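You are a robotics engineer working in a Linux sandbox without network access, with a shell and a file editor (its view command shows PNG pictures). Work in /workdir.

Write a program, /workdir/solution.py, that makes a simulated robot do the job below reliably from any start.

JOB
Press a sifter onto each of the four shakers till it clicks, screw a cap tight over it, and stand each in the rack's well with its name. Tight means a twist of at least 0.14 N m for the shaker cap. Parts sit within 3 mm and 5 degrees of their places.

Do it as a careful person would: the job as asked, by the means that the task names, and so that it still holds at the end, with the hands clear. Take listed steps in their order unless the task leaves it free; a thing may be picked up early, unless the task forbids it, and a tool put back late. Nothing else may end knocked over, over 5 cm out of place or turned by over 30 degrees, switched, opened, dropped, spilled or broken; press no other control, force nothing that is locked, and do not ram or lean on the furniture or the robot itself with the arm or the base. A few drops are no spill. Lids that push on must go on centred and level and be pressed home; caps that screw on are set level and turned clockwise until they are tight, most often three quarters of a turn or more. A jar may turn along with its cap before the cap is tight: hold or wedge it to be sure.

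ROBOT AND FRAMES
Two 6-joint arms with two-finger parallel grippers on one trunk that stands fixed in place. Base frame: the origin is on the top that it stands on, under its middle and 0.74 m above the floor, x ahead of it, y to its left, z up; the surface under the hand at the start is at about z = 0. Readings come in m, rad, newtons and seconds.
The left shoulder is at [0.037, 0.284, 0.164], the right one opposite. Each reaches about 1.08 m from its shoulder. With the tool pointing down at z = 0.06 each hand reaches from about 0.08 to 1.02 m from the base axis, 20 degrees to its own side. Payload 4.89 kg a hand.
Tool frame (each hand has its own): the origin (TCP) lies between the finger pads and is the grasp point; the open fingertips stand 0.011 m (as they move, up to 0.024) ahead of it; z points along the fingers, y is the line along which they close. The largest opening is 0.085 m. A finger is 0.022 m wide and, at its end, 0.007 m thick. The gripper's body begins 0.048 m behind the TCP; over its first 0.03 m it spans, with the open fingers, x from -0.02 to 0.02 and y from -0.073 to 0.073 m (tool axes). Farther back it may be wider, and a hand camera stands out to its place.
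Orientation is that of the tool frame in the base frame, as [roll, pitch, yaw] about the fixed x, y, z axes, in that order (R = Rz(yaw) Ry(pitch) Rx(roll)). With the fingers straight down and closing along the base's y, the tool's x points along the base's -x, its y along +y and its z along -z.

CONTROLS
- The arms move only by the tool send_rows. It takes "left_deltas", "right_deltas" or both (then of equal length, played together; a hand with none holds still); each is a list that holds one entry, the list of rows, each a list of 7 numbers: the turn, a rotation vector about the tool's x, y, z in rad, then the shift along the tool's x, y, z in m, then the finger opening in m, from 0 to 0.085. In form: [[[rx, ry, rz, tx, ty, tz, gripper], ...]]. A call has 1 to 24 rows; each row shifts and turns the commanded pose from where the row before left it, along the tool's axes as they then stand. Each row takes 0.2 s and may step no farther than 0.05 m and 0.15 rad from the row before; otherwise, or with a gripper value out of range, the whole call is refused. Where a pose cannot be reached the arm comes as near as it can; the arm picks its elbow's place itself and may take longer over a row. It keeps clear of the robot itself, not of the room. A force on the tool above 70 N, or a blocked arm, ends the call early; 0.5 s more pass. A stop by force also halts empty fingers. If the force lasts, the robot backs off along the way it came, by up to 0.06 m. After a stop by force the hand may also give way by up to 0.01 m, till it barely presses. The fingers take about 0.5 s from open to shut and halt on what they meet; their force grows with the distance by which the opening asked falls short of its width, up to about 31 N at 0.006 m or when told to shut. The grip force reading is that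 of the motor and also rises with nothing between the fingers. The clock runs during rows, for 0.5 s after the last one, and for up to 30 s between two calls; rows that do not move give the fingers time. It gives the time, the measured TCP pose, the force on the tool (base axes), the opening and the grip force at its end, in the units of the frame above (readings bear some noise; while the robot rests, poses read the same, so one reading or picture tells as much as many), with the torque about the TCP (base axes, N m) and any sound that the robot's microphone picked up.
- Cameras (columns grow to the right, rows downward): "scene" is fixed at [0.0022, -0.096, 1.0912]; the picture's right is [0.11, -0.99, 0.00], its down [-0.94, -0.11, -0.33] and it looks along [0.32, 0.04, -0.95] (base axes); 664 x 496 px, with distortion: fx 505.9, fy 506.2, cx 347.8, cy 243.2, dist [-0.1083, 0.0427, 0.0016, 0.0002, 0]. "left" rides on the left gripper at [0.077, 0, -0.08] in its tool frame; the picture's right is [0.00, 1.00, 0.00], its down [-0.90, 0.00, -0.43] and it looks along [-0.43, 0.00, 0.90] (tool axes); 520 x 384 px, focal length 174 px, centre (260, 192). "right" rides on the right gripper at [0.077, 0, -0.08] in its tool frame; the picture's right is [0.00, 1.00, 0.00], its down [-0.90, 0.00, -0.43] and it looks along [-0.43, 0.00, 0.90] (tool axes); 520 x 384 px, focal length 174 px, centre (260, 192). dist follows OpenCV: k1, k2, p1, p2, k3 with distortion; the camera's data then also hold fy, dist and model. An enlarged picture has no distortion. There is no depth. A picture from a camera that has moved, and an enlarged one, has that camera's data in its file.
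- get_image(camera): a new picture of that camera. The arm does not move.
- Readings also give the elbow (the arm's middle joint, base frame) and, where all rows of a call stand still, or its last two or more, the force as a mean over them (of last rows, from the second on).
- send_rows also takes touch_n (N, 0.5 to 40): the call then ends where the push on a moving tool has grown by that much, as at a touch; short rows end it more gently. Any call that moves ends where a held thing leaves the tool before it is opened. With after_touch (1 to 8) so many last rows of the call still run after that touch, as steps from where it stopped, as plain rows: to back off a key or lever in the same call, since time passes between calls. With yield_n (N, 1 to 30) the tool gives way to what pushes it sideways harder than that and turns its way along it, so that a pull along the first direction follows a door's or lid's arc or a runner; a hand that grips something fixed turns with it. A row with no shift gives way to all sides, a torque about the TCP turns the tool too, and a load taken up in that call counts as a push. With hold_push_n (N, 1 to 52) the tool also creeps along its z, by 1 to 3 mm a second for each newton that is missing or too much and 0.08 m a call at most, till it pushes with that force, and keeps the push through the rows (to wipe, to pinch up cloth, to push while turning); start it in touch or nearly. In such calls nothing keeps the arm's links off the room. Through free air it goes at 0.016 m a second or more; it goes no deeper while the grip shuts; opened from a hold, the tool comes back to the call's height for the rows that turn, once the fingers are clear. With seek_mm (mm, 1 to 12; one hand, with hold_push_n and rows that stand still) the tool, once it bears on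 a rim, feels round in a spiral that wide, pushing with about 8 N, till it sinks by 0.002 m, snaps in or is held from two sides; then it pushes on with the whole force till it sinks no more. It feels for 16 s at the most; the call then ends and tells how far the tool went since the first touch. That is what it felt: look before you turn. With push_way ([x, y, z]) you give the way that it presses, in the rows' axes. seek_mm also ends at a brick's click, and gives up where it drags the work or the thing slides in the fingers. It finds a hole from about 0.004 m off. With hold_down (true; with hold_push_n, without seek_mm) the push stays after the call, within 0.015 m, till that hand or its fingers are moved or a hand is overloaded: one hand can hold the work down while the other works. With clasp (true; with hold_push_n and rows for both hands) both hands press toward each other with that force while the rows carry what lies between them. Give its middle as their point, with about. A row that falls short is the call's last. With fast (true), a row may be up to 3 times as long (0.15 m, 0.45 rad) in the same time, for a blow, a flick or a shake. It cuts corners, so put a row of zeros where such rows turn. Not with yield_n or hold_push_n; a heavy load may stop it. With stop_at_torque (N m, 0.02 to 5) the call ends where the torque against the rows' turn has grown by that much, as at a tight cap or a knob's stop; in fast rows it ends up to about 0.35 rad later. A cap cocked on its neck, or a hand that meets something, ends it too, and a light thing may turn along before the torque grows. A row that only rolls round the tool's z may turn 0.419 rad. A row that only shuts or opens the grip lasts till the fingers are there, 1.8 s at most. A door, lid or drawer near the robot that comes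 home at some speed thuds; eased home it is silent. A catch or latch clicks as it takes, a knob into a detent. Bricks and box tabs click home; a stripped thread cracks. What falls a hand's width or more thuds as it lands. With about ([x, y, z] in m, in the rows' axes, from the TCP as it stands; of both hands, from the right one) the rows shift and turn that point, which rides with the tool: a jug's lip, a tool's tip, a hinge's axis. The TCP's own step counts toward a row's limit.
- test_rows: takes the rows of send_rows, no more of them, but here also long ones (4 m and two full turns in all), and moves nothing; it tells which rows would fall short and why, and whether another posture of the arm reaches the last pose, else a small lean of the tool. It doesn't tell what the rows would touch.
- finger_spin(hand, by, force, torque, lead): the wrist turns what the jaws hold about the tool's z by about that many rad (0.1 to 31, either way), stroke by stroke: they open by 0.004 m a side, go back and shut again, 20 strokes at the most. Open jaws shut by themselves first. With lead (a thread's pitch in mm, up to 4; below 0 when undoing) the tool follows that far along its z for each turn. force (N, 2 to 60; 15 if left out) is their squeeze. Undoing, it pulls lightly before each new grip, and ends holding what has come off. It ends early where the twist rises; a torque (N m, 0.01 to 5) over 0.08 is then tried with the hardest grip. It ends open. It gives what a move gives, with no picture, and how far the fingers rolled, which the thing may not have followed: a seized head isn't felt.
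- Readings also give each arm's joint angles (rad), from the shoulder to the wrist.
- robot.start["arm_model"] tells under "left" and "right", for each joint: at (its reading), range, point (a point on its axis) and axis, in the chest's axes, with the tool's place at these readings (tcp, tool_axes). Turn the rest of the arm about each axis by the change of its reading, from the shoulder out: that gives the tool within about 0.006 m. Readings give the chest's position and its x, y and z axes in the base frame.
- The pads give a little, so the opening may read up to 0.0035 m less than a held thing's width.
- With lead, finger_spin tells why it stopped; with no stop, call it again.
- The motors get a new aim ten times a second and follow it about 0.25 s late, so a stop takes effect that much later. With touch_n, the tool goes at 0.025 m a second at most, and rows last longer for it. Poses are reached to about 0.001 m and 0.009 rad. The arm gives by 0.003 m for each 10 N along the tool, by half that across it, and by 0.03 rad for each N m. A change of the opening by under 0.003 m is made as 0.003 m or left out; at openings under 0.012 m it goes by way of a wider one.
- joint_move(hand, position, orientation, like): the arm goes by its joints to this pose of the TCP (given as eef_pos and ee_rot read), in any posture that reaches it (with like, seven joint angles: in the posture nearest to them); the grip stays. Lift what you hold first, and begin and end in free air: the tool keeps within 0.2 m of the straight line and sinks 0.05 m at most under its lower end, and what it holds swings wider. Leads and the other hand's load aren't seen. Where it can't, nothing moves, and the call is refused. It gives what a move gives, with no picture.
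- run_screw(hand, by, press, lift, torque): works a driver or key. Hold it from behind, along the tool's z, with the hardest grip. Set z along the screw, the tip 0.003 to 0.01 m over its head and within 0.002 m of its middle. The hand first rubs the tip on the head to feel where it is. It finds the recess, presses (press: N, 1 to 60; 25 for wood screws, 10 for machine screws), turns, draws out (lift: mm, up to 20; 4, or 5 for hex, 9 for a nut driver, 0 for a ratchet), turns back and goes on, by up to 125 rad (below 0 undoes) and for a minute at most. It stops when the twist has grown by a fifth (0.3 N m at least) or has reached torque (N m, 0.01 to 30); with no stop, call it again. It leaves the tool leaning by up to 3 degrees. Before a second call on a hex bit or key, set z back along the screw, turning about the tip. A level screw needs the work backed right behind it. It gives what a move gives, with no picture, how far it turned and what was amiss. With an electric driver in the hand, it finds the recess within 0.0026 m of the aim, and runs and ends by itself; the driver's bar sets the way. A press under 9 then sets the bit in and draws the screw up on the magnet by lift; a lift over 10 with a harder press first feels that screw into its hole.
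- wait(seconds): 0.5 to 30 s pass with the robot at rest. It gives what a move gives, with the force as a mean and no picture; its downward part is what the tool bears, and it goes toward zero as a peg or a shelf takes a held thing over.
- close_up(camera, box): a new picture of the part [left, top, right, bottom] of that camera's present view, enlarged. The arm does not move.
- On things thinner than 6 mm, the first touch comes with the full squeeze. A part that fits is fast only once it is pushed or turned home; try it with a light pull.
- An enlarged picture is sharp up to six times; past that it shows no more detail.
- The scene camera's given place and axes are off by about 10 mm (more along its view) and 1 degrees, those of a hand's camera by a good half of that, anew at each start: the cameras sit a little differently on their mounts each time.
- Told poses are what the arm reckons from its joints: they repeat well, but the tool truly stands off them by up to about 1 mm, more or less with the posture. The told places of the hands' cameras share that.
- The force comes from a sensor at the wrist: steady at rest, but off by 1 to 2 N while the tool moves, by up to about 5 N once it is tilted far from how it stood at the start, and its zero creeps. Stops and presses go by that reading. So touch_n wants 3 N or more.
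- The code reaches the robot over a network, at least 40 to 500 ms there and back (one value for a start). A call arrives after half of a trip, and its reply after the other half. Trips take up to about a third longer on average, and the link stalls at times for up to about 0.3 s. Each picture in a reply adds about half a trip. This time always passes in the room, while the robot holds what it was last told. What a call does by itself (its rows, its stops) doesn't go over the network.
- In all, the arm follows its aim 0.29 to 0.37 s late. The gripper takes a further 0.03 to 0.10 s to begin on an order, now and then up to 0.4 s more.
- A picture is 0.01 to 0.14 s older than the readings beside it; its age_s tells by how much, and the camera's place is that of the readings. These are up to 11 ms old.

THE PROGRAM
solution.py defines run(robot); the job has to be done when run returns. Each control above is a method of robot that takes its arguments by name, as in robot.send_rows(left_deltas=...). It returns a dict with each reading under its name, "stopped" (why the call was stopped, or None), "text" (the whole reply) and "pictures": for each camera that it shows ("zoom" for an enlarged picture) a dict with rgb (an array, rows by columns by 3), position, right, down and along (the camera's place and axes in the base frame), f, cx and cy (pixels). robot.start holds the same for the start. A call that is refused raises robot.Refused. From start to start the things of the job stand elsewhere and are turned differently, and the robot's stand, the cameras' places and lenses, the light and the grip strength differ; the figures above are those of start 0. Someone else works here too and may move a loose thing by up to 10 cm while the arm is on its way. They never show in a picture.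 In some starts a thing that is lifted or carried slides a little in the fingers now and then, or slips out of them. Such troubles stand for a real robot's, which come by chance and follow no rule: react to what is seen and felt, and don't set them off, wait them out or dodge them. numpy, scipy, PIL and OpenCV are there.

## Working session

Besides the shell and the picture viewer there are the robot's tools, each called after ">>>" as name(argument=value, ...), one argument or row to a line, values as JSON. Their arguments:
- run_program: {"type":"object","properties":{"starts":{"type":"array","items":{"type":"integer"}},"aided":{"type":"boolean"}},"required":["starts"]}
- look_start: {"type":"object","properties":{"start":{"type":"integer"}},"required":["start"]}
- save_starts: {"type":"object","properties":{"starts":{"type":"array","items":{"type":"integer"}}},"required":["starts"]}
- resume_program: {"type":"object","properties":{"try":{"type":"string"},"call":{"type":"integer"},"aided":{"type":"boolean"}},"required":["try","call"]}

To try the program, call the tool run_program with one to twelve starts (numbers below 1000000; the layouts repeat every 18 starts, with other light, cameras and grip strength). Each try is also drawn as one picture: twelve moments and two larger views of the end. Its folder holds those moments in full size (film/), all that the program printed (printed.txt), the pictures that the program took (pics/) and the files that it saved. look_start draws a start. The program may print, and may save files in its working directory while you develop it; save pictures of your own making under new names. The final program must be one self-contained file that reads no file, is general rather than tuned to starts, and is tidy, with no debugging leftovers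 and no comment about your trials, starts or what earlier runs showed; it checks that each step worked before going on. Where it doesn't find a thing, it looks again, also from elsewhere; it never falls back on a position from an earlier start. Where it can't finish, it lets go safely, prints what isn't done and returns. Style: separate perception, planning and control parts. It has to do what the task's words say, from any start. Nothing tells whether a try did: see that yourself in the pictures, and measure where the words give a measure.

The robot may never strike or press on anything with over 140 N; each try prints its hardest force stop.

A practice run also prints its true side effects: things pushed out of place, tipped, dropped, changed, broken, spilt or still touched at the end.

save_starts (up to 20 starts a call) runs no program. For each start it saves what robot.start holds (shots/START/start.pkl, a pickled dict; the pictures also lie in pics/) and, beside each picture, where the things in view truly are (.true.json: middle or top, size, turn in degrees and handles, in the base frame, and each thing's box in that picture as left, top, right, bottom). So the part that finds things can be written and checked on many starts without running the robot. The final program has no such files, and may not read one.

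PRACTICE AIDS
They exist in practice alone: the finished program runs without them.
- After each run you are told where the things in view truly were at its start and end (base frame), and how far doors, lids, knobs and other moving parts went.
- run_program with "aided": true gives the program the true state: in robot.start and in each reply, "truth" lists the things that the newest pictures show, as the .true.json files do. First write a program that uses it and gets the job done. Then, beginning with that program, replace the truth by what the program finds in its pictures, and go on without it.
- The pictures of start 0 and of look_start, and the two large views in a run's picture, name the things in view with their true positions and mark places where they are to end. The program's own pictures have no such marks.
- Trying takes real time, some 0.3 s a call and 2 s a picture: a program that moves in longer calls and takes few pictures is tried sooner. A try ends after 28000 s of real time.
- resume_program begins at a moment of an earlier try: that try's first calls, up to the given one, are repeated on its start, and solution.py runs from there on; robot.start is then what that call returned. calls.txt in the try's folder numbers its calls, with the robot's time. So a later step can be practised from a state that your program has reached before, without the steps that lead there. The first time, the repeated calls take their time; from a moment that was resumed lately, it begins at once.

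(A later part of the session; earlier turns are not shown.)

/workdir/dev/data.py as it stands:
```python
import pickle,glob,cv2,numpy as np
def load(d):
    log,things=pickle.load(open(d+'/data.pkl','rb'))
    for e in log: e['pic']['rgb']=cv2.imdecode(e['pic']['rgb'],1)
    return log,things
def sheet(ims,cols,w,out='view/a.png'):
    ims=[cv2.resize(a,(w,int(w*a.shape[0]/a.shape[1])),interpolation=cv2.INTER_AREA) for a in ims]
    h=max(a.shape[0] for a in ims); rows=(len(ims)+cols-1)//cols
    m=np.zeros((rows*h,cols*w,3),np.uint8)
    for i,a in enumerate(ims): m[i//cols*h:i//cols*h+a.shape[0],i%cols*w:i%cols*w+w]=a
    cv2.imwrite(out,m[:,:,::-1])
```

```bash
cd /workdir && cat dev/p3_plan.py dev/p3b_choose.py dev/p4_control.py
```

```text
# ============================================================================
# Planning
# ============================================================================

SKYLINE = 0.105
SELF_MARGIN = 0.036
HANDS_MARGIN = 0.012
SHOULDER_UNDERSIDE = 0.085
SHOULDER_SWEEP = 0.21
LINK_SAMPLES = [(link, share) for link, count in ((2, 3), (3, 7), (4, 3), (5, 9), (6, 3), (7, 3), (8, 3))
                for share in np.linspace(0, 1, count)]


def segment_distance(points, ends):
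    """Distances from points (n, p, 3) to segments (n or 1, s, 2, 3), as (n, p, s)."""
    start, span = ends[:, None, :, 0], ends[:, None, :, 1] - ends[:, None, :, 0]
    offset = points[:, :, None] - start
    share = np.clip(np.sum(offset * span, -1) / np.sum(span * span, -1), 0, 1)
    return np.linalg.norm(offset - share[..., None] * span, axis=-1)


def part_distance(points, part):
    offset = points - (part.foot + part.top) / 2
    along = offset @ part.axis
    radial = np.linalg.norm(offset - along[..., None] * part.axis, axis=-1) - part.radius
    axial = np.abs(along) - np.linalg.norm(part.top - part.foot) / 2
    return np.hypot(np.maximum(radial, 0), np.maximum(axial, 0)) + np.minimum(np.maximum(radial, axial), 0)


def carried(poses, spheres):
    return np.einsum("nij,pj->npi", poses[:, :3, :3], spheres[:, :3]) + poses[:, None, :3, 3]


@dataclass
class Stance:
    """An arm as the planner sees it; held is a part in the tool frame."""

    side: str
    joints: np.ndarray
    gap: float
    held: Part = None

    def but(self, **changes):
        return replace(self, **changes)


class Planner:
    """Collision checks and paths."""

    def __init__(self, kinematics, world):
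        self.kinematics, self.world = kinematics, world

    def room(self, arm, joints, other=None, ignore=(), floor=0.0):
        """Room to spare, beyond the margins, for each row of joint angles of one arm."""
        joints = np.atleast_2d(joints)
        result = np.full(len(joints), -1.0)
        low, high = self.swing_range(arm)
        valid = np.flatnonzero((joints[:, 0] >= low) & (joints[:, 0] <= high))
        for chunk in np.array_split(valid, 1 + len(valid) // 400):
            if len(chunk):
                result[chunk] = self._room(arm, joints[chunk], other, ignore, floor)
        return result

    def swing_range(self, arm):
        """How far the arm may swing before its shoulder housing meets a shaker that stands near its base."""
        kinematics, now = self.kinematics[arm.side], arm.joints[0]
        low, high = -math.pi, math.pi
        for part in self.world.parts:
            x, y, _ = (part.top - kinematics.base) * kinematics.mirror
            if part.top[2] > SHOULDER_UNDERSIDE and math.hypot(x, y) < SHOULDER_SWEEP:
                over, half = math.atan2(-x, y), math.atan2(0.05, math.hypot(x, y))
                if over < now:
                    low = max(low, min(over + half, now - 0.02))
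                else:
                    high = min(high, max(over - half, now + 0.02))
        return low, high

    def _room(self, arm, joints, other, ignore, floor):
        world, radii = self.world, Kinematics.LINK_RADII
        poses, links = self.kinematics[arm.side].forward(joints)
        hand = hand_spheres(arm.gap)
        load = arm.held.spheres() if arm.held else np.empty((0, 4))
        link, share = (np.array(column) for column in zip(*LINK_SAMPLES))
        limb = links[:, link, 0] + share[:, None] * (links[:, link, 1] - links[:, link, 0])
        points = np.concatenate([carried(poses, hand), limb, carried(poses, load)], 1)
        size = np.concatenate([hand[:, 3], radii[link], load[:, 3]])
        is_hand = np.arange(len(size)) < len(hand)
        is_load = np.arange(len(size)) >= len(size) - len(load)
        is_limb = ~is_hand & ~is_load
        fine = size < 0.01
        moving = np.concatenate([np.ones(len(hand), bool), link >= 5, np.ones(len(load), bool)])
        margin = np.where(fine, 0.003, np.where(is_limb, 0.018, 0.007))
        ground = np.where(fine, 0.0, margin) - 0.003 * is_load

        rooms = [points[:, moving, 2] - floor - (size + ground)[moving],
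                 world.far - points[..., 0] - size - margin, world.left - points[..., 1] - size - margin]
        rooms += [board.distance(points) - size - ground for board in world.boards]
        for box in world.leaflet:
            rooms.append(box.distance(points) - size - margin - 0.005)
        if world.rack and world.rack not in ignore:
            rooms.append(world.rack.distance(points) - size - margin)
        if floor < SKYLINE:
            rooms += [part_distance(points, part) - size - margin for part in world.parts if part not in ignore]

        guard = size + np.where(is_load, 0.012, SELF_MARGIN)
        rooms.append((segment_distance(points, POLE[None]) - POLE_RADII).min(-1) - guard)
        own = segment_distance(points, links[:, :6]) - radii[:6]
        wrist = np.concatenate([np.zeros(len(hand), bool), link >= 6, np.zeros(len(load), bool)])
        rooms.append((own[:, :, :4].min(-1) - guard)[:, wrist | ~is_limb])
        rooms.append((own[:, :, 4:].min(-1) - size - 0.02)[:, ~is_limb])
        if other:
            pose, its_links = self.kinematics[other.side].forward(other.joints)
            rooms.append((segment_distance(points, its_links) - radii).min(-1) - guard)
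            its_hand = hand_spheres(other.gap)
            apart = np.linalg.norm(points[:, :, None] - carried(pose, its_hand)[:, None], axis=-1) - its_hand[:, 3]
            rooms.append((apart.min(-1) - size - np.where(is_limb, SELF_MARGIN, HANDS_MARGIN))[:, ~is_load])
        return np.min([room.min(1) for room in rooms], axis=0)

    def solve(self, side, poses):
        return self.kinematics[side].inverse(poses)

    def line_room(self, arm, start, end, **checks):
        """Least room along a straight move of the tool."""
        joints = self.solve(arm.side, np.concatenate([start[None], between(start, end)]))
        if np.isnan(joints).any() or np.abs(np.diff(joints, axis=0)).max() > 0.4:
            return -1.0
        return self.room(arm, joints, **checks).min()

    def way_out(self, arm, pose, other, ignore=(), least=0.02):
        """The pose above the skyline to which the tool can go straight from this one, or None."""
        ways = [-pose[:3, 2], unit(UP - pose[:3, 2]), UP]
        for way in ways[::-1] if arm.held else ways:
            if way[2] > 0.3:
                poses = np.array([shifted(pose, way * back) for back in np.arange(least, 0.28, 0.01)])
                free = self.room(arm, self.solve(arm.side, poses), other, floor=SKYLINE) > 0.005
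                start = shifted(pose, way * (0.015 if arm.held else 0))
                if free.any() and self.line_room(arm, start, poses[free.argmax()], other=other, ignore=ignore) >= 0:
                    return poses[free.argmax()]
        return None

    def route(self, arm, goal, other, floor=SKYLINE):
        """Tool poses along a free way from the arm's joints to the goal's, or None."""
        kinematics = self.kinematics[arm.side]
        ends = np.array([arm.joints, goal])
        least = min(0.0, self.room(arm, ends, other, floor=floor).min() - 0.002)
        nodes = ends
        for attempt in range(2):
            if attempt:
                vias = self._vias(arm.side, ends)
                nodes = np.vstack([ends, vias[self.room(arm, vias, other, floor=floor) > 0.01]])
            lengths = np.linalg.norm((nodes[:, None] - nodes) * [1, 1, 0.7, 0.3, 0.3, 0.1], axis=-1) + 0.05
            checked = {}
            while len(checked) < 150:
                cost, previous = dijkstra(lengths, indices=1, return_predecessors=True)
                if not np.isfinite(cost[0]):
                    break
                chain = [0]
                while chain[-1] != 1:
                    chain.append(previous[chain[-1]])
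                edges = list(zip(chain, chain[1:]))
                for a, b in edges:
                    if (a, b) not in checked:
                        count = 2 + int(np.abs((nodes[a] - nodes[b]) * [40, 40, 30, 15, 15, 10]).max())
                        checked[a, b] = np.linspace(nodes[a], nodes[b], count)
                        if self.room(arm, checked[a, b], other, floor=floor).min() < least:
                            lengths[a, b] = lengths[b, a] = 0
                            break
                else:
                    return kinematics.forward(np.vstack([checked[edge] for edge in edges]))[0]
        return None

    def _vias(self, side, ends):
        """Postures to pass through: the wrist set as on the direct way, at other reaches and heights."""
        kinematics, vias = self.kinematics[side], []
        for share, swing in ((0, 0), (0.5, 0), (1, 0), (0, 0.4), (1, 0.4), (0, -0.4), (1, -0.4)):
            joints = ends[0] + share * (ends[1] - ends[0]) + [swing, 0, 0, 0, 0, 0]
            pose = kinematics.forward(joints)[0][0]
            outward = heading(joints[0]) * kinematics.mirror
            reach = (pose[:3, 3] - kinematics.base) @ outward
            for out, height in itertools.product((reach, 0.25, 0.33, 0.42), (pose[2, 3], 0.2, 0.28, 0.36, 0.44)):
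                vias.append(shifted(pose, outward * (out - reach) + UP * (height - pose[2, 3])))
        return np.unique(self.solve(side, np.array(vias)).round(3), axis=0)



GRIP_HEIGHT = {"sifter": 0.002, "cap": 0.004, "shaker": 0.033, "capped": 0.0665}
YAWS = np.arange(24) * math.pi / 12
WOUND_BACK = 2.85


def station(side, x, y, z, pitch=0.0, yaw=0.0):
    """A pose for the left hand, or its mirror image for the right one."""
    sign = 1 if side == "left" else -1
    return frame(turn(UP * sign * yaw) @ turn([0, pitch, 0]) @ pointing_down(0), (x, sign * y, z))


def parking(side):
    return station(side, 0.45, 0.38, 0.35)


def grasp_poses(part):
    """Tool poses that grip a part across its axis, and what each costs in further steps."""
    tip, poses, costs = fingertip(2 * part.radius), [], []
    first, second = across(part.axis)
    if part.lying:
        for sign, lean in itertools.product((1, -1), (0.7, 0.87, 1.05, 1.2, 1.57, 1.9, 2.2)):
            axes = tool_axes(-math.cos(lean) * part.axis - math.sin(lean) * second, sign * first)
            poses.append(frame(axes, part.centre - axes[:, 2] * (tip - 0.012)))
            costs.append(1 + abs(lean - 0.8) if lean < 1.3 else 4 + lean)
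        return np.array(poses), np.array(costs)
    upward = part.axis * np.sign(part.axis[2])
    foot = part.centre - upward * part.height / 2
    height = GRIP_HEIGHT["capped" if "cap" in part.fitted else part.kind]
    for yaw, lean in itertools.product(YAWS, np.arange(-4, 5) * 0.24):
        closing = math.cos(yaw) * first + math.sin(yaw) * second
        axes = tool_axes(turn(closing * lean) @ -upward, closing)
        low_side = -np.sign(round(axes[:, 0] @ upward, 6))
        corner = np.array([0.011 * low_side, 0, tip])
        aim = np.array([0.006 * low_side, 0, tip - 0.004] if part.kind == "sifter" else [0, 0, tip - 0.009])
        poses.append(frame(axes, foot + upward * (height + axes @ (aim - corner) @ upward) - axes @ aim))
        costs.append(1.5 * abs(lean) + (2 if lean and height != GRIP_HEIGHT["shaker"] else 0))
    return np.array(poses), np.array(costs)


def standing_poses(held, foot, yaws=YAWS):
    """Tool poses that hold a part upright with its foot at a point."""
    level = aligning(held.axis, UP)
    return np.array([frame(turn(UP * yaw) @ level, foot - turn(UP * yaw) @ level @ held.foot) for yaw in yaws])


def lying_poses(held, ground):
    """Tool poses that hold a part on its side over a point of the ground, with the fingers closing level."""
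    flat = unit(held.axis * [1, 0, 1])
    down = np.cross(flat, [0, 1, 0]) * np.sign(np.cross(flat, [0, 1, 0])[2])
    level = aligning(down, -UP)
    centre = ground + UP * held.radius
    return np.array([frame(turn(UP * yaw) @ level, centre - turn(UP * yaw) @ level @ held.centre) for yaw in YAWS])


@dataclass
class Approach:
    """A pose among the things, and the one above the skyline from which the tool goes straight to it."""

    side: str
    pose: np.ndarray
    entry: np.ndarray
    gap: float
    cost: float


class Chooser:
    """Picks grasps, places and the pose in which the two hands meet."""

    def __init__(self, planner):
        self.planner, self.world = planner, planner.world

    def parked(self, side):
        return Stance(side, self.planner.solve(side, parking(side))[0], FULL_OPEN)

    def idle(self, side):
        """The other arm, parked."""
        return self.parked(SIDES[side == "left"])

    def ranked(self, arm, poses, costs, ignore, also=()):
        """The poses that have room, with their costs, the cheapest first; also lists further stances to check."""
        joints, other = self.planner.solve(arm.side, poses), self.idle(arm.side)
        room = np.min([self.planner.room(stance, joints, other, ignore) for stance in (arm, *also)], 0)
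        travel = np.abs(np.nan_to_num(joints) - arm.joints) @ [0.1, 0.1, 0.1, 0.05, 0.05, 0.04]
        costs = costs + travel + 0.3 * np.maximum(np.abs(np.nan_to_num(joints[:, 5])) - 2.6, 0)
        return [(poses[index], costs[index]) for index in np.argsort(costs) if room[index] >= 0]

    def in_view(self, side, pose, point):
        """Whether the hand camera sees a point past both arms and the pole."""
        sight = np.linspace(apply(pose, CAMERA), point, 12)[None]
        links = self.planner.kinematics[side].forward(self.planner.solve(side, pose))[1][:, :6]
        its_links = self.planner.kinematics[self.idle(side).side].forward(self.idle(side).joints)[1]
        ends = np.concatenate([links, its_links, POLE[None]], 1)
        radii = np.concatenate([Kinematics.LINK_RADII[:6], Kinematics.LINK_RADII, POLE_RADII])
        return (segment_distance(sight, ends) - radii).min() > 0.022

    def grasp(self, part, stances):
        """The best way for one of the arms to take a part, or None."""
        poses, costs = grasp_poses(part)
        options = []
        for stance, (slack, extra) in itertools.product(stances, ((0.022, 0), (0.011, 0.4))):
            arm = stance.but(gap=2 * part.radius + slack, held=None)
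            far = 0.8 * np.linalg.norm(part.centre[:2] - self.planner.kinematics[arm.side].base[:2])
            options += [(arm, pose, cost) for pose, cost in
                        self.ranked(arm, poses, costs + extra + far, [part], [arm.but(gap=2 * part.radius)])]
        for arm, pose, cost in sorted(options, key=lambda option: option[2])[:120]:
            other, held = self.idle(arm.side), part.moved(np.linalg.inv(pose))
            entry = self.planner.way_out(arm, pose, other, [part])
            if (entry is not None and self.in_view(arm.side, entry, part.centre)
                    and self.planner.way_out(arm.but(gap=2 * part.radius, held=held), pose, other, [part]) is not None):
                return Approach(arm.side, pose, entry, arm.gap, cost)
        return None

    def delivery(self, arm, poses, ignore=(), costs=0.0, least=0.02):
        """The best of some poses at which to let go of the held part, or None."""
        opened, other = arm.but(gap=2 * arm.held.radius + 0.014, held=None), self.idle(arm.side)
        for pose, cost in self.ranked(arm, poses, costs, ignore, [opened])[:12]:
            entry = self.planner.way_out(arm, pose, other, ignore, least)
            if entry is not None and self.planner.way_out(opened, pose, other, ignore) is not None:
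                return Approach(arm.side, pose, entry, opened.gap, cost)
        return None

    def can_work_at(self, foot, sides=SIDES, ignore=()):
        """Whether the hands can spin, pointing down, over a shaker that stands level at a point."""
        if abs(self.world.off_boards(foot)) < RADIUS["shaker"] + 0.003:
            return False
        poses = np.array([frame(pointing_down(yaw), foot + UP * height) for yaw in YAWS[::2] for height in (0.088, 0.2)])
        for side in sides:
            joints = self.planner.solve(side, poses)
            joints = joints[~np.isnan(joints[:, 0])]
            arm = self.parked(side).but(gap=0.06)
            if len(joints) < len(poses) - 2 or self.planner.room(arm, joints, self.idle(side), ignore).min() < 0.002:
                return False
        return True

    def free_spots(self, toward, space):
        """Level places with space round them, those near a point and with more space first."""
        world = self.world
        spots = np.array([(x, y, 0.0) for x in np.arange(0.12, 0.52, 0.015) for y in np.arange(-0.45, 0.45, 0.015)])
        gaps = [world.rack.outside(spots) + 0.01] + [box.distance(spots) - 0.02 for box in world.leaflet]
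        for part in world.parts:
            ends = np.array([[[part.foot, part.top + 1e-4]]])[0] * [1, 1, 0]
            gaps.append(segment_distance(spots[None], ends)[0, :, 0] - part.radius)
        gaps = np.min(gaps, 0)
        spots[:, 2] = world.ground(spots)
        costs = np.linalg.norm((spots - toward)[:, :2], axis=1) - 4 * np.minimum(gaps, space + 0.025) + 5 * spots[:, 2]
        good = (gaps > space) & (np.abs(world.off_boards(spots)) > space - 0.015) & world.on_table(spots, 0.08)
        return spots[good][np.argsort(costs[good])]

    def put_down(self, arm, toward):
        """Where to stand the held part so that it can be worked on from above; on its side if it can't be stood up."""
        shaker = arm.held.kind == "shaker"
        for lay, space in ((False, 0.05), (False, 0.04), (True, 0.07), (True, 0.06)):
            if (lay or arm.held.axis[2] < -0.3) and (not lay or abs(arm.held.axis[0]) > 0.5):
                spots = (spot for spot in self.free_spots(toward, space)
                         if self.can_work_at(spot, SIDES if shaker else [arm.side]))
                for spot in itertools.islice(spots, 12):
                    plan = self.delivery(arm, lying_poses(arm.held, spot) if lay else standing_poses(arm.held, spot))
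                    if plan:
                        return plan
        return None

    def wound_back(self, side, pose):
        """The angle about the tool's z by which the wrist can go back from a pose, anticlockwise."""
        return WOUND_BACK + self.planner.solve(side, pose)[0, 5] * self.planner.kinematics[side].mirror[1]

    def side_grips(self, shaker):
        """Level tool poses, camera up, that grip a shaker near its foot."""
        first, second = across(shaker.axis)
        alongs = [math.cos(yaw) * first + math.sin(yaw) * second for yaw in YAWS]
        return np.array([frame(tool_axes(along, np.cross(along, shaker.axis)),
                               shaker.foot + 0.022 * shaker.axis - 0.004 * along) for along in alongs])

    def meeting(self, worker, holder):
        """The worker's pose in the air at which the holder can grip the shaker, and the holder's pose, or None."""
        planner, holder = self.planner, holder.but(gap=0.07)
        for height, x, y in itertools.product((0.16, 0.2), (0.32, 0.28, 0.36, 0.24), (0, 0.06, -0.06)):
            poses = standing_poses(worker.held, np.array([x, y, height]))
            joints = planner.solve(worker.side, poses)
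            reached = ~np.isnan(joints[:, 0])
            if reached.sum() < len(poses) - 1 or planner.room(worker, joints[reached], floor=SKYLINE).min() < 0:
                continue
            pose = poses[np.nanargmin(np.abs(joints[:, 5] - worker.joints[5]))]
            grips = self.side_grips(worker.held.moved(pose))
            lines = np.array([[shifted(grip, -back * grip[:3, 2]) for back in (0, 0.04, 0.08)] for grip in grips])
            its_joints = planner.solve(holder.side, lines)
            room = np.min([planner.room(holder, its_joints, worker.but(joints=spun, gap=0.058), floor=SKYLINE)
                           for spun in joints[reached][::2]], 0).reshape(-1, 3).min(1)
            bend = np.sin(np.nan_to_num(its_joints[::3, 4]))
            if room.max() > 0:
                return pose, grips[np.argmax(np.where(room > 0, np.minimum(room, 0.006) + 0.01 * bend, -1))]
        return None

# ============================================================================
# Control
# ============================================================================


class Trouble(Exception):
    """A step did not work out; the job looks again and retries."""


class Arm:
    """One arm: its last readings and its moves."""

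    def __init__(self, link, side):
        self.link, self.side = link, side
        self.opening = FULL_OPEN
        self.held = None

    def reading(self, name):
        return np.array(self.link.last[f"{self.side}_{name}"], float)

    @property
    def pose(self):
        return frame(Rotation.from_euler("xyz", self.reading("ee_rot")).as_matrix(), self.reading("eef_pos"))

    @property
    def joints(self):
        return np.delete(self.reading("joint angles"), 2)

    @property
    def gap(self):
        return float(self.reading("finger_gap"))

    @property
    def stance(self):
        return Stance(self.side, self.joints, self.gap, self.held)

    def rows_through(self, poses, step):
        """Rows from the present pose through the given ones, each as long as the limits allow."""
        rows, last = [], self.pose
        for index, pose in enumerate(poses):
            if index + 1 < len(poses):
                leap = np.linalg.inv(last) @ poses[index + 1]
                ease = min(1.0, 0.5 + 0.25 * len(rows))
                if (np.linalg.norm(leap[:3, 3]) < step * ease
                        and np.linalg.norm(turn_vector(leap[:3, :3])) < 0.145 * ease):
                    continue
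            for stop in between(last, pose, min(0.049, 1.1 * step), 0.148):
                change = np.linalg.inv(last) @ stop
                rows.append([*turn_vector(change[:3, :3]), *change[:3, 3], self.opening])
                last = stop
        return rows

    def send(self, rows, **options):
        for first in range(0, len(rows), 24):
            batch = [[float(value) for value in row] for row in rows[first:first + 24]]
            reply = self.link.call("send_rows", **{f"{self.side}_deltas": [batch]}, **options)
            if reply["stopped"]:
                break
        return reply

    def rest(self, count, **options):
        return self.send([[0, 0, 0, 0, 0, 0, self.opening]] * count, **options)

    def miss(self, target):
        pose = self.pose
        return np.linalg.norm(pose[:3, 3] - target[:3, 3]), np.linalg.norm(turn_vector(pose[:3, :3].T @ target[:3, :3]))

    def follow(self, poses, step=0.045):
        reply = self.send(self.rows_through(poses, step))
        distance, angle = self.miss(poses[-1])
        if reply["stopped"] or distance > 0.012 or angle > 0.05:
            raise Trouble(f"the {self.side} arm did not arrive ({reply['stopped'] or 'fell short'})")

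    def line(self, target, step=0.03):
        self.follow(between(self.pose, target, 0.005, 0.03), step)

    def settle(self, target, tolerance=0.0004):
        """Go straight to a pose and take out what error remains."""
        for _ in range(4):
            distance, angle = self.miss(target)
            if distance < tolerance and angle < 0.008:
                break
            self.line(target)

    def touch(self, target, force=4.0):
        """Go slowly toward a pose; True if something was met on the way."""
        return bool(self.send(self.rows_through(between(self.pose, target, 0.002), 0.005), touch_n=force)["stopped"])

    def grip(self, opening):
        if opening != self.opening:
            self.opening = opening
            self.rest(1)


class Link:
    """The line to the robot: keeps the last readings and what was heard."""

    def __init__(self, robot):
        self.robot, self.last, self.sounds = robot, robot.start, []

    def call(self, control, **arguments):
        reply = getattr(self.robot, control)(**arguments)
        if "left_eef_pos" in reply:
            self.last = reply
        self.sounds += [line for line in reply["text"].splitlines() if line.startswith("heard")]
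        return reply
```

```bash
cd /workdir && cat dev/lab.py dev/t_plan.py dev/t_find.py
```

```text
import sys,glob,pickle,os,time
os.chdir('/workdir')
for f in ['p0_head','p1_model','p2a_view','p2b_edges','p2c_find','p3_plan']:
    if os.path.exists(f'dev/{f}.py'): exec(compile(open(f'dev/{f}.py').read(),f,'exec'))
exec(open('dev/exp_common.py').read().split('def show')[0])
from data import load,sheet
KIN={s:Kinematics(s,MODEL[s],np.array([0,0,0.164])) for s in SIDES}
DIRS=sorted(glob.glob('runs/01[0-2]_*'),key=lambda d:int(d.split('start')[1]))
def dirof(n): return glob.glob(f'runs/01[0-2]_start{n}')[0]
def tpart(t):
    kind={'sifter':'sifter','shaker cap':'cap'}.get(t['name'],'shaker')
    return Part(kind,np.array(t['centre'],float),UP.copy(),t['name'].split()[0] if kind=='shaker' else '')
def draw(view,pts,col=(255,0,255),im=None,k=1):
    im=cv2.resize(view.rgb.astype(np.uint8),None,fx=k,fy=k,interpolation=cv2.INTER_CUBIC) if im is None else im
    for u in view.project(np.reshape(pts,(-1,3))):
        if np.abs(u).max()<3000: cv2.circle(im,tuple(int(round((c*k+(k-1)/2)*16)) for c in u),12,col,-1,cv2.LINE_AA,4)
    return im
def body(e):
    out=[]
    for s in SIDES:
        pose,links=KIN[s].forward(e['joints'][s]); h=hand_spheres(0.085)
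        out.append(np.column_stack([apply(pose[0],h[:,:3]),h[:,3]+0.002]))
        for (a,b),r in zip(links[0],Kinematics.LINK_RADII):
            n=2+int(np.linalg.norm(b-a)/0.03); out.append(np.column_stack([np.linspace(a,b,n),np.full(n,r+0.01)]))
    for (a,b),r in zip(POLE,POLE_RADII):
        n=2+int(np.linalg.norm(b-a)/0.02); out.append(np.column_stack([np.linspace(a,b,n),np.full(n,r+0.008)]))
    return np.vstack(out)
def getset(d,cal=True):
    log,things=load(d)
    cams={s:Camera() for s in SIDES}
    if cal and os.path.exists('dev/cal.pkl'):
        c=pickle.load(open('dev/cal.pkl','rb'))
        for s in SIDES: cams[s].error=c[d,s].copy()
    for e in log: e['view']=View(e['pic'],cams[e['side']],body(e))
    return log,things,cams
if os.path.exists('dev/p3b_choose.py'): exec(compile(open('dev/p3b_choose.py').read(),'p3b','exec'))
def true_world(d):
    log,things=pickle.load(open(d+'/data.pkl','rb')); AX=pickle.load(open('dev/axes.pkl','rb')); W=World(); seen=set()
    for t in things:
        c=np.array(t['centre']); yaw=math.radians(t['yaw'])
        if t['name']=='green board': W.boards.append(Box(frame(turn(UP*yaw),c*[1,1,0]),np.array(t['size'])))
        elif t['name']=='shaker rack': W.rack=Box(frame(turn(UP*(yaw+math.pi/2)),c*[1,1,0]),RACK); W.wells=tuple(COLOURS)
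        elif t['name']=='leaflet':
            W.leaflet=[leaflet_box(frame(turn(UP*(yaw+math.pi/2)),c*[1,1,0]-.0965*heading(yaw+math.pi/2)))]; W.far=c[0]+.11; W.left=c[1]+.635; W.right=c[1]-.635
    for t in things:
        if t['size'][0]>.1: continue
        p=tpart(t)
        if p.name in seen or (p.kind=='cap' and sum(q.kind=='cap' for q in W.parts)==4): continue
        if p.name: seen.add(p.name)
        if t['tilt']>80: p.axis=AX[d,p.name]
        elif t['tilt']>1:
            e=W.off_boards(p.centre); away=unit([W.off_boards(p.centre+s)-e for s in np.eye(3)*1e-4]); a=math.radians(t['tilt']); p.axis=UP*math.cos(a)+away*math.sin(a)
        W.parts.append(p)
    return W
import sys; sys.path.insert(0,'/workdir/dev')
from lab import *
for d in ([dirof(n) for n in sys.argv[1:]] or DIRS):
    W=true_world(d); P=Planner(KIN,W); C=Chooser(P); st=[C.parked(s) for s in SIDES]; out=d[14:]+':'; t0=time.time()
    for p in list(W.parts):
        g=C.grasp(p,st)
        if g is None: out+=f" NOGRASP {p.label} {p.centre} {p.tilt:.1f};"; continue
        held=p.moved(np.linalg.inv(g.pose)); lean=angle_between(held.axis,-UP)
        if lean>.05 or p.kind=='shaker':
            keep=W.parts; W.replace(p,None)
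            pd=C.put_down(C.parked(g.side).but(held=held,gap=2*p.radius),np.array([.24,0,0])); W.parts=keep
            if lean>.05 or pd is None: out+=f" {p.label[:3]}({g.side[0]} lean {lean:.1f}->"+("NOPUT" if pd is None else f"{held.moved(pd.pose).foot[:2].round(2)}{' LAY' if held.moved(pd.pose).lying else ''}")+")"
    print(out,f'{time.time()-t0:.0f}s')
for s in SIDES:
    held=Part('shaker',np.array([0,0,.0485]),-UP,'salt',['sifter','cap']); t0=time.time()
    m=C.meeting(C.parked(s).but(held=held,gap=.045),C.idle(s)); print(s,m and (m[0][:3,3],m[1][:3,2].round(2),P.solve(C.idle(s).side,m[1]).round(2)),time.time()-t0)
import sys; sys.path.insert(0,'/workdir/dev')
from lab import *
AX=pickle.load(open('dev/axes.pkl','rb'))
def yawof(p): return math.degrees(math.atan2(p[1,0],p[0,0]))
for d in ([dirof(n) for n in sys.argv[1:]] or DIRS):
    t0=time.time()
    log,things,cams=getset(d,False); cal=pickle.load(open('dev/cal.pkl','rb'))
    tiles=[e for e in log if e['tag'][0]=='tile']; views=[e['view'] for e in tiles]
    for s in SIDES: cams[s].wood=wood_tone([e['view'] for e in tiles if e['side']==s])
    W=World(); lf=find_leaflet(views); T={t['name']:t for t in things}
    out=f"{d[14:]:>2} leaf {((lf.pose[:2,3]-np.array([-.043,0])-T['leaflet']['centre'][:2])*1000).round()} "
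    for v in views: v.hide(lf.corners(0.005))
    rack,names=find_rack(views,W); out+=f"rack {((rack.pose[:2,3]-T['shaker rack']['centre'][:2])*1000).round()} {yawof(rack.pose)-90-T['shaker rack']['yaw']:.1f} {''.join(n[0] for n in names)} "
    for s in SIDES: cams[s].error=cal[d,s]
    for v in views: v.hidden=v.robot; v.hide(lf.corners(0.005))
    W.near,W.far,W.right,W.left=find_table(views); c=T['leaflet']['centre']
    out+=f"table {W.near:.2f} {W.far-c[0]-.12:.3f} {W.left-c[1]-.64:.3f} {W.right-c[1]+.64:.3f} "
    W.boards=find_boards(views)
    for b in W.boards:
        t=min((t for t in things if t['name']=='green board'),key=lambda t:np.linalg.norm(b.pose[:2,3]-t['centre'][:2]))
        out+=f"b {((b.pose[:2,3]-t['centre'][:2])*1000).round()} {(yawof(b.pose)-t['yaw']+90)%180-90:.1f} "
    rack.pose=fit(SHAPES['rack'],rack.pose,views,leeway(.005,spin=.03),.01)[0]
    for v in views: v.hide(rack.corners(0.002))
    print(out,f'{time.time()-t0:.0f}s'); out='   '; t0=time.time()
    found=[]
    for n in COLOURS:
        p,sc=find_shaker(views,W,Part('shaker',np.zeros(3),UP,n)); found.append((p,sc))
        if p: hide_part(views,p)
    found+=find_discs(views,W,'cap')+find_discs(views,W,'sifter')
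    for p,sc in found:
        if not p: out+='NONE '; continue
        t=min((t for t in things if t['size'][0]<.1 and tpart(t).label==p.label),key=lambda t:np.linalg.norm(p.centre-t['centre']))
        er=np.linalg.norm(p.centre-t['centre'])*1000
        bad=er>11 or (p.tilt>1)!=(t['tilt']>60) or (p.tilt>1 and angle_between(p.axis,AX[d,p.name])>.2)
        out+=f"{(p.name or p.kind)[:3]} {sc:.2f}/{er:.0f}"+(f"!!{p.centre.round(2)} " if bad else ' ')
    print(out,len(found),f'{time.time()-t0:.0f}s')
```

View /workdir/start0/pics/000_scene.png

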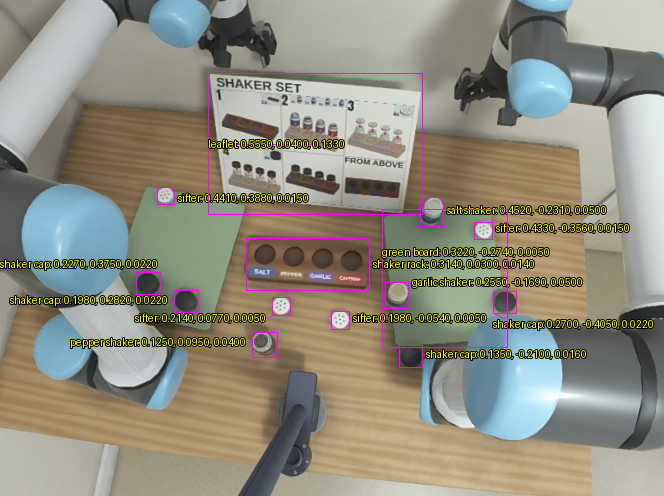

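```bash
cd /workdir && sed -i 's/ends = np.array(\[\[\[part.foot, part.top + 1e-4\]\]\])\[0\] \* \[1, 1, 0\]/ends = np.array([[[part.foot, part.top + 1e-4]]]) * [1, 1, 0]/' dev/p3b_choose.py && timeout 560 python3 dev/t_plan.py
```

```text
1: sal(r lean 0.2->[0.21 0.  ]) pep(l lean 2.2->[ 0.23 -0.01] LAY) cay(r lean 1.9->[ 0.22 -0.03] LAY) cap(l lean 0.5->[0.21 0.  ]) sif(r lean 0.5->[0.21 0.  ]) 6s
6: sal(r lean 0.9->[0.24 0.02]) pep(l lean 1.6->[0.19 0.08] LAY) NOGRASP cayenne shaker [0.138 0.286 0.022] 1.6; cap(l lean 0.7->[0.24 0.02]) sif(r lean 0.2->[0.24 0.02]) sif(l lean 0.2->[0.24 0.02]) 6s
18: cap(l lean 0.2->[0.2  0.18]) cap(l lean 0.2->[0.2  0.18]) cap(r lean 0.2->[ 0.15 -0.13]) 8s
20: sal(r lean 0.2->[ 0.23 -0.09]) pep(l lean 1.6->[ 0.15 -0.04] LAY) cap(r lean 1.0->[ 0.23 -0.09]) cap(l lean 0.5->[ 0.23 -0.09]) 5s
21: gar(r lean 0.2->[ 0.21 -0.09]) cay(l lean 0.2->[ 0.21 -0.09]) cap(r lean 0.2->[ 0.21 -0.09]) sif(l lean 0.2->[ 0.21 -0.09]) 6s
22: sal(r lean 0.2->[0.21 0.  ]) pep(l lean 0.2->[0.21 0.  ]) sif(l lean 1.0->[0.2 0. ]) sif(l lean 0.2->[0.21 0.  ]) 6s
23: sal(r lean 1.9->[0.18 0.11] LAY) pep(l lean 2.2->[0.19 0.05] LAY) sif(r lean 0.2->[ 0.32 -0.04]) sif(l lean 0.2->[ 0.32 -0.04]) cap(l lean 0.2->[ 0.32 -0.04]) 6s
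25: cap(r lean 0.2->[ 0.15 -0.09]) sif(l lean 0.2->[0.17 0.09]) cap(l lean 0.2->[0.16 0.09]) 10s
26: cay(l lean 0.2->[ 0.18 -0.04]) sif(r lean 0.2->[ 0.18 -0.04]) cap(l lean 0.7->[ 0.18 -0.04]) cap(l lean 0.2->[ 0.18 -0.04]) 7s
27: gar(r lean 0.5->[0.24 0.  ]) sif(r lean 1.0->[ 0.24 -0.01]) sif(l lean 0.2->[0.24 0.  ]) 7s
28: gar(r lean 0.9->[ 0.17 -0.07]) sif(r lean 0.2->[ 0.17 -0.09]) sif(r lean 0.7->[ 0.17 -0.09]) cap(l lean 0.2->[ 0.17 -0.07]) NOGRASP pepper shaker [0.159 0.488 0.04 ] 0.0; 6s
29: cap(r lean 0.2->[0.18 0.06]) NOGRASP sifter [0.155 0.321 0.005] 0.0; cap(l lean 0.2->[0.18 0.06]) 7s
30: sif(r lean 0.5->[0.24 0.  ]) cap(r lean 0.2->[0.24 0.  ]) cap(l lean 0.2->[0.24 0.  ]) 6s
31: NOGRASP salt shaker [ 0.238 -0.427  0.022] 1.6; NOGRASP sifter [0.006 0.108 0.005] 0.0; sif(l lean 1.0->[0.12 0.12] LAY) cap(l lean 0.5->[ 0.17 -0.07]) 7s
32: pep(l lean 1.9->[0.21 0.04] LAY) gar(r lean 0.9->[0.21 0.  ]) cay(l lean 0.2->[0.21 0.  ]) cap(r lean 0.2->[0.21 0.  ]) cap(r lean 0.7->[0.21 0.  ]) cap(l lean 0.5->[0.21 0.  ]) NOGRASP sifter [0.177 0.487 0.011] 0.3; 7s
33: sal(r lean 0.5->[0.23 0.  ]) sif(r lean 0.5->[0.23 0.  ]) sif(l lean 0.5->[0.23 0.  ]) cap(l lean 0.2->[0.23 0.  ]) 7s
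34: sif(l lean 0.5->[0.24 0.03]) sif(l lean 0.2->[0.24 0.03]) 7s
35: gar(r lean 0.2->[0.21 0.06]) sif(l lean 0.5->[0.21 0.06]) sif(l lean 0.2->[0.21 0.06]) cap(l lean 0.2->[0.21 0.06]) 7s
left (array([ 3.20000000e-01, -9.38609086e-18,  2.48500000e-01]), array([-0.5 ,  0.87,  0.  ]), array([[ 0.18,  0.34,  2.03,  0.8 ,  0.34, -0.  ]])) 0.13475608825683594
right (array([3.20000000e-01, 9.38609086e-18, 2.48500000e-01]), array([-0.71, -0.71,  0.  ]), array([[ 0.24,  0.46,  1.84,  0.73,  0.54, -0.  ]])) 0.12322807312011719
```

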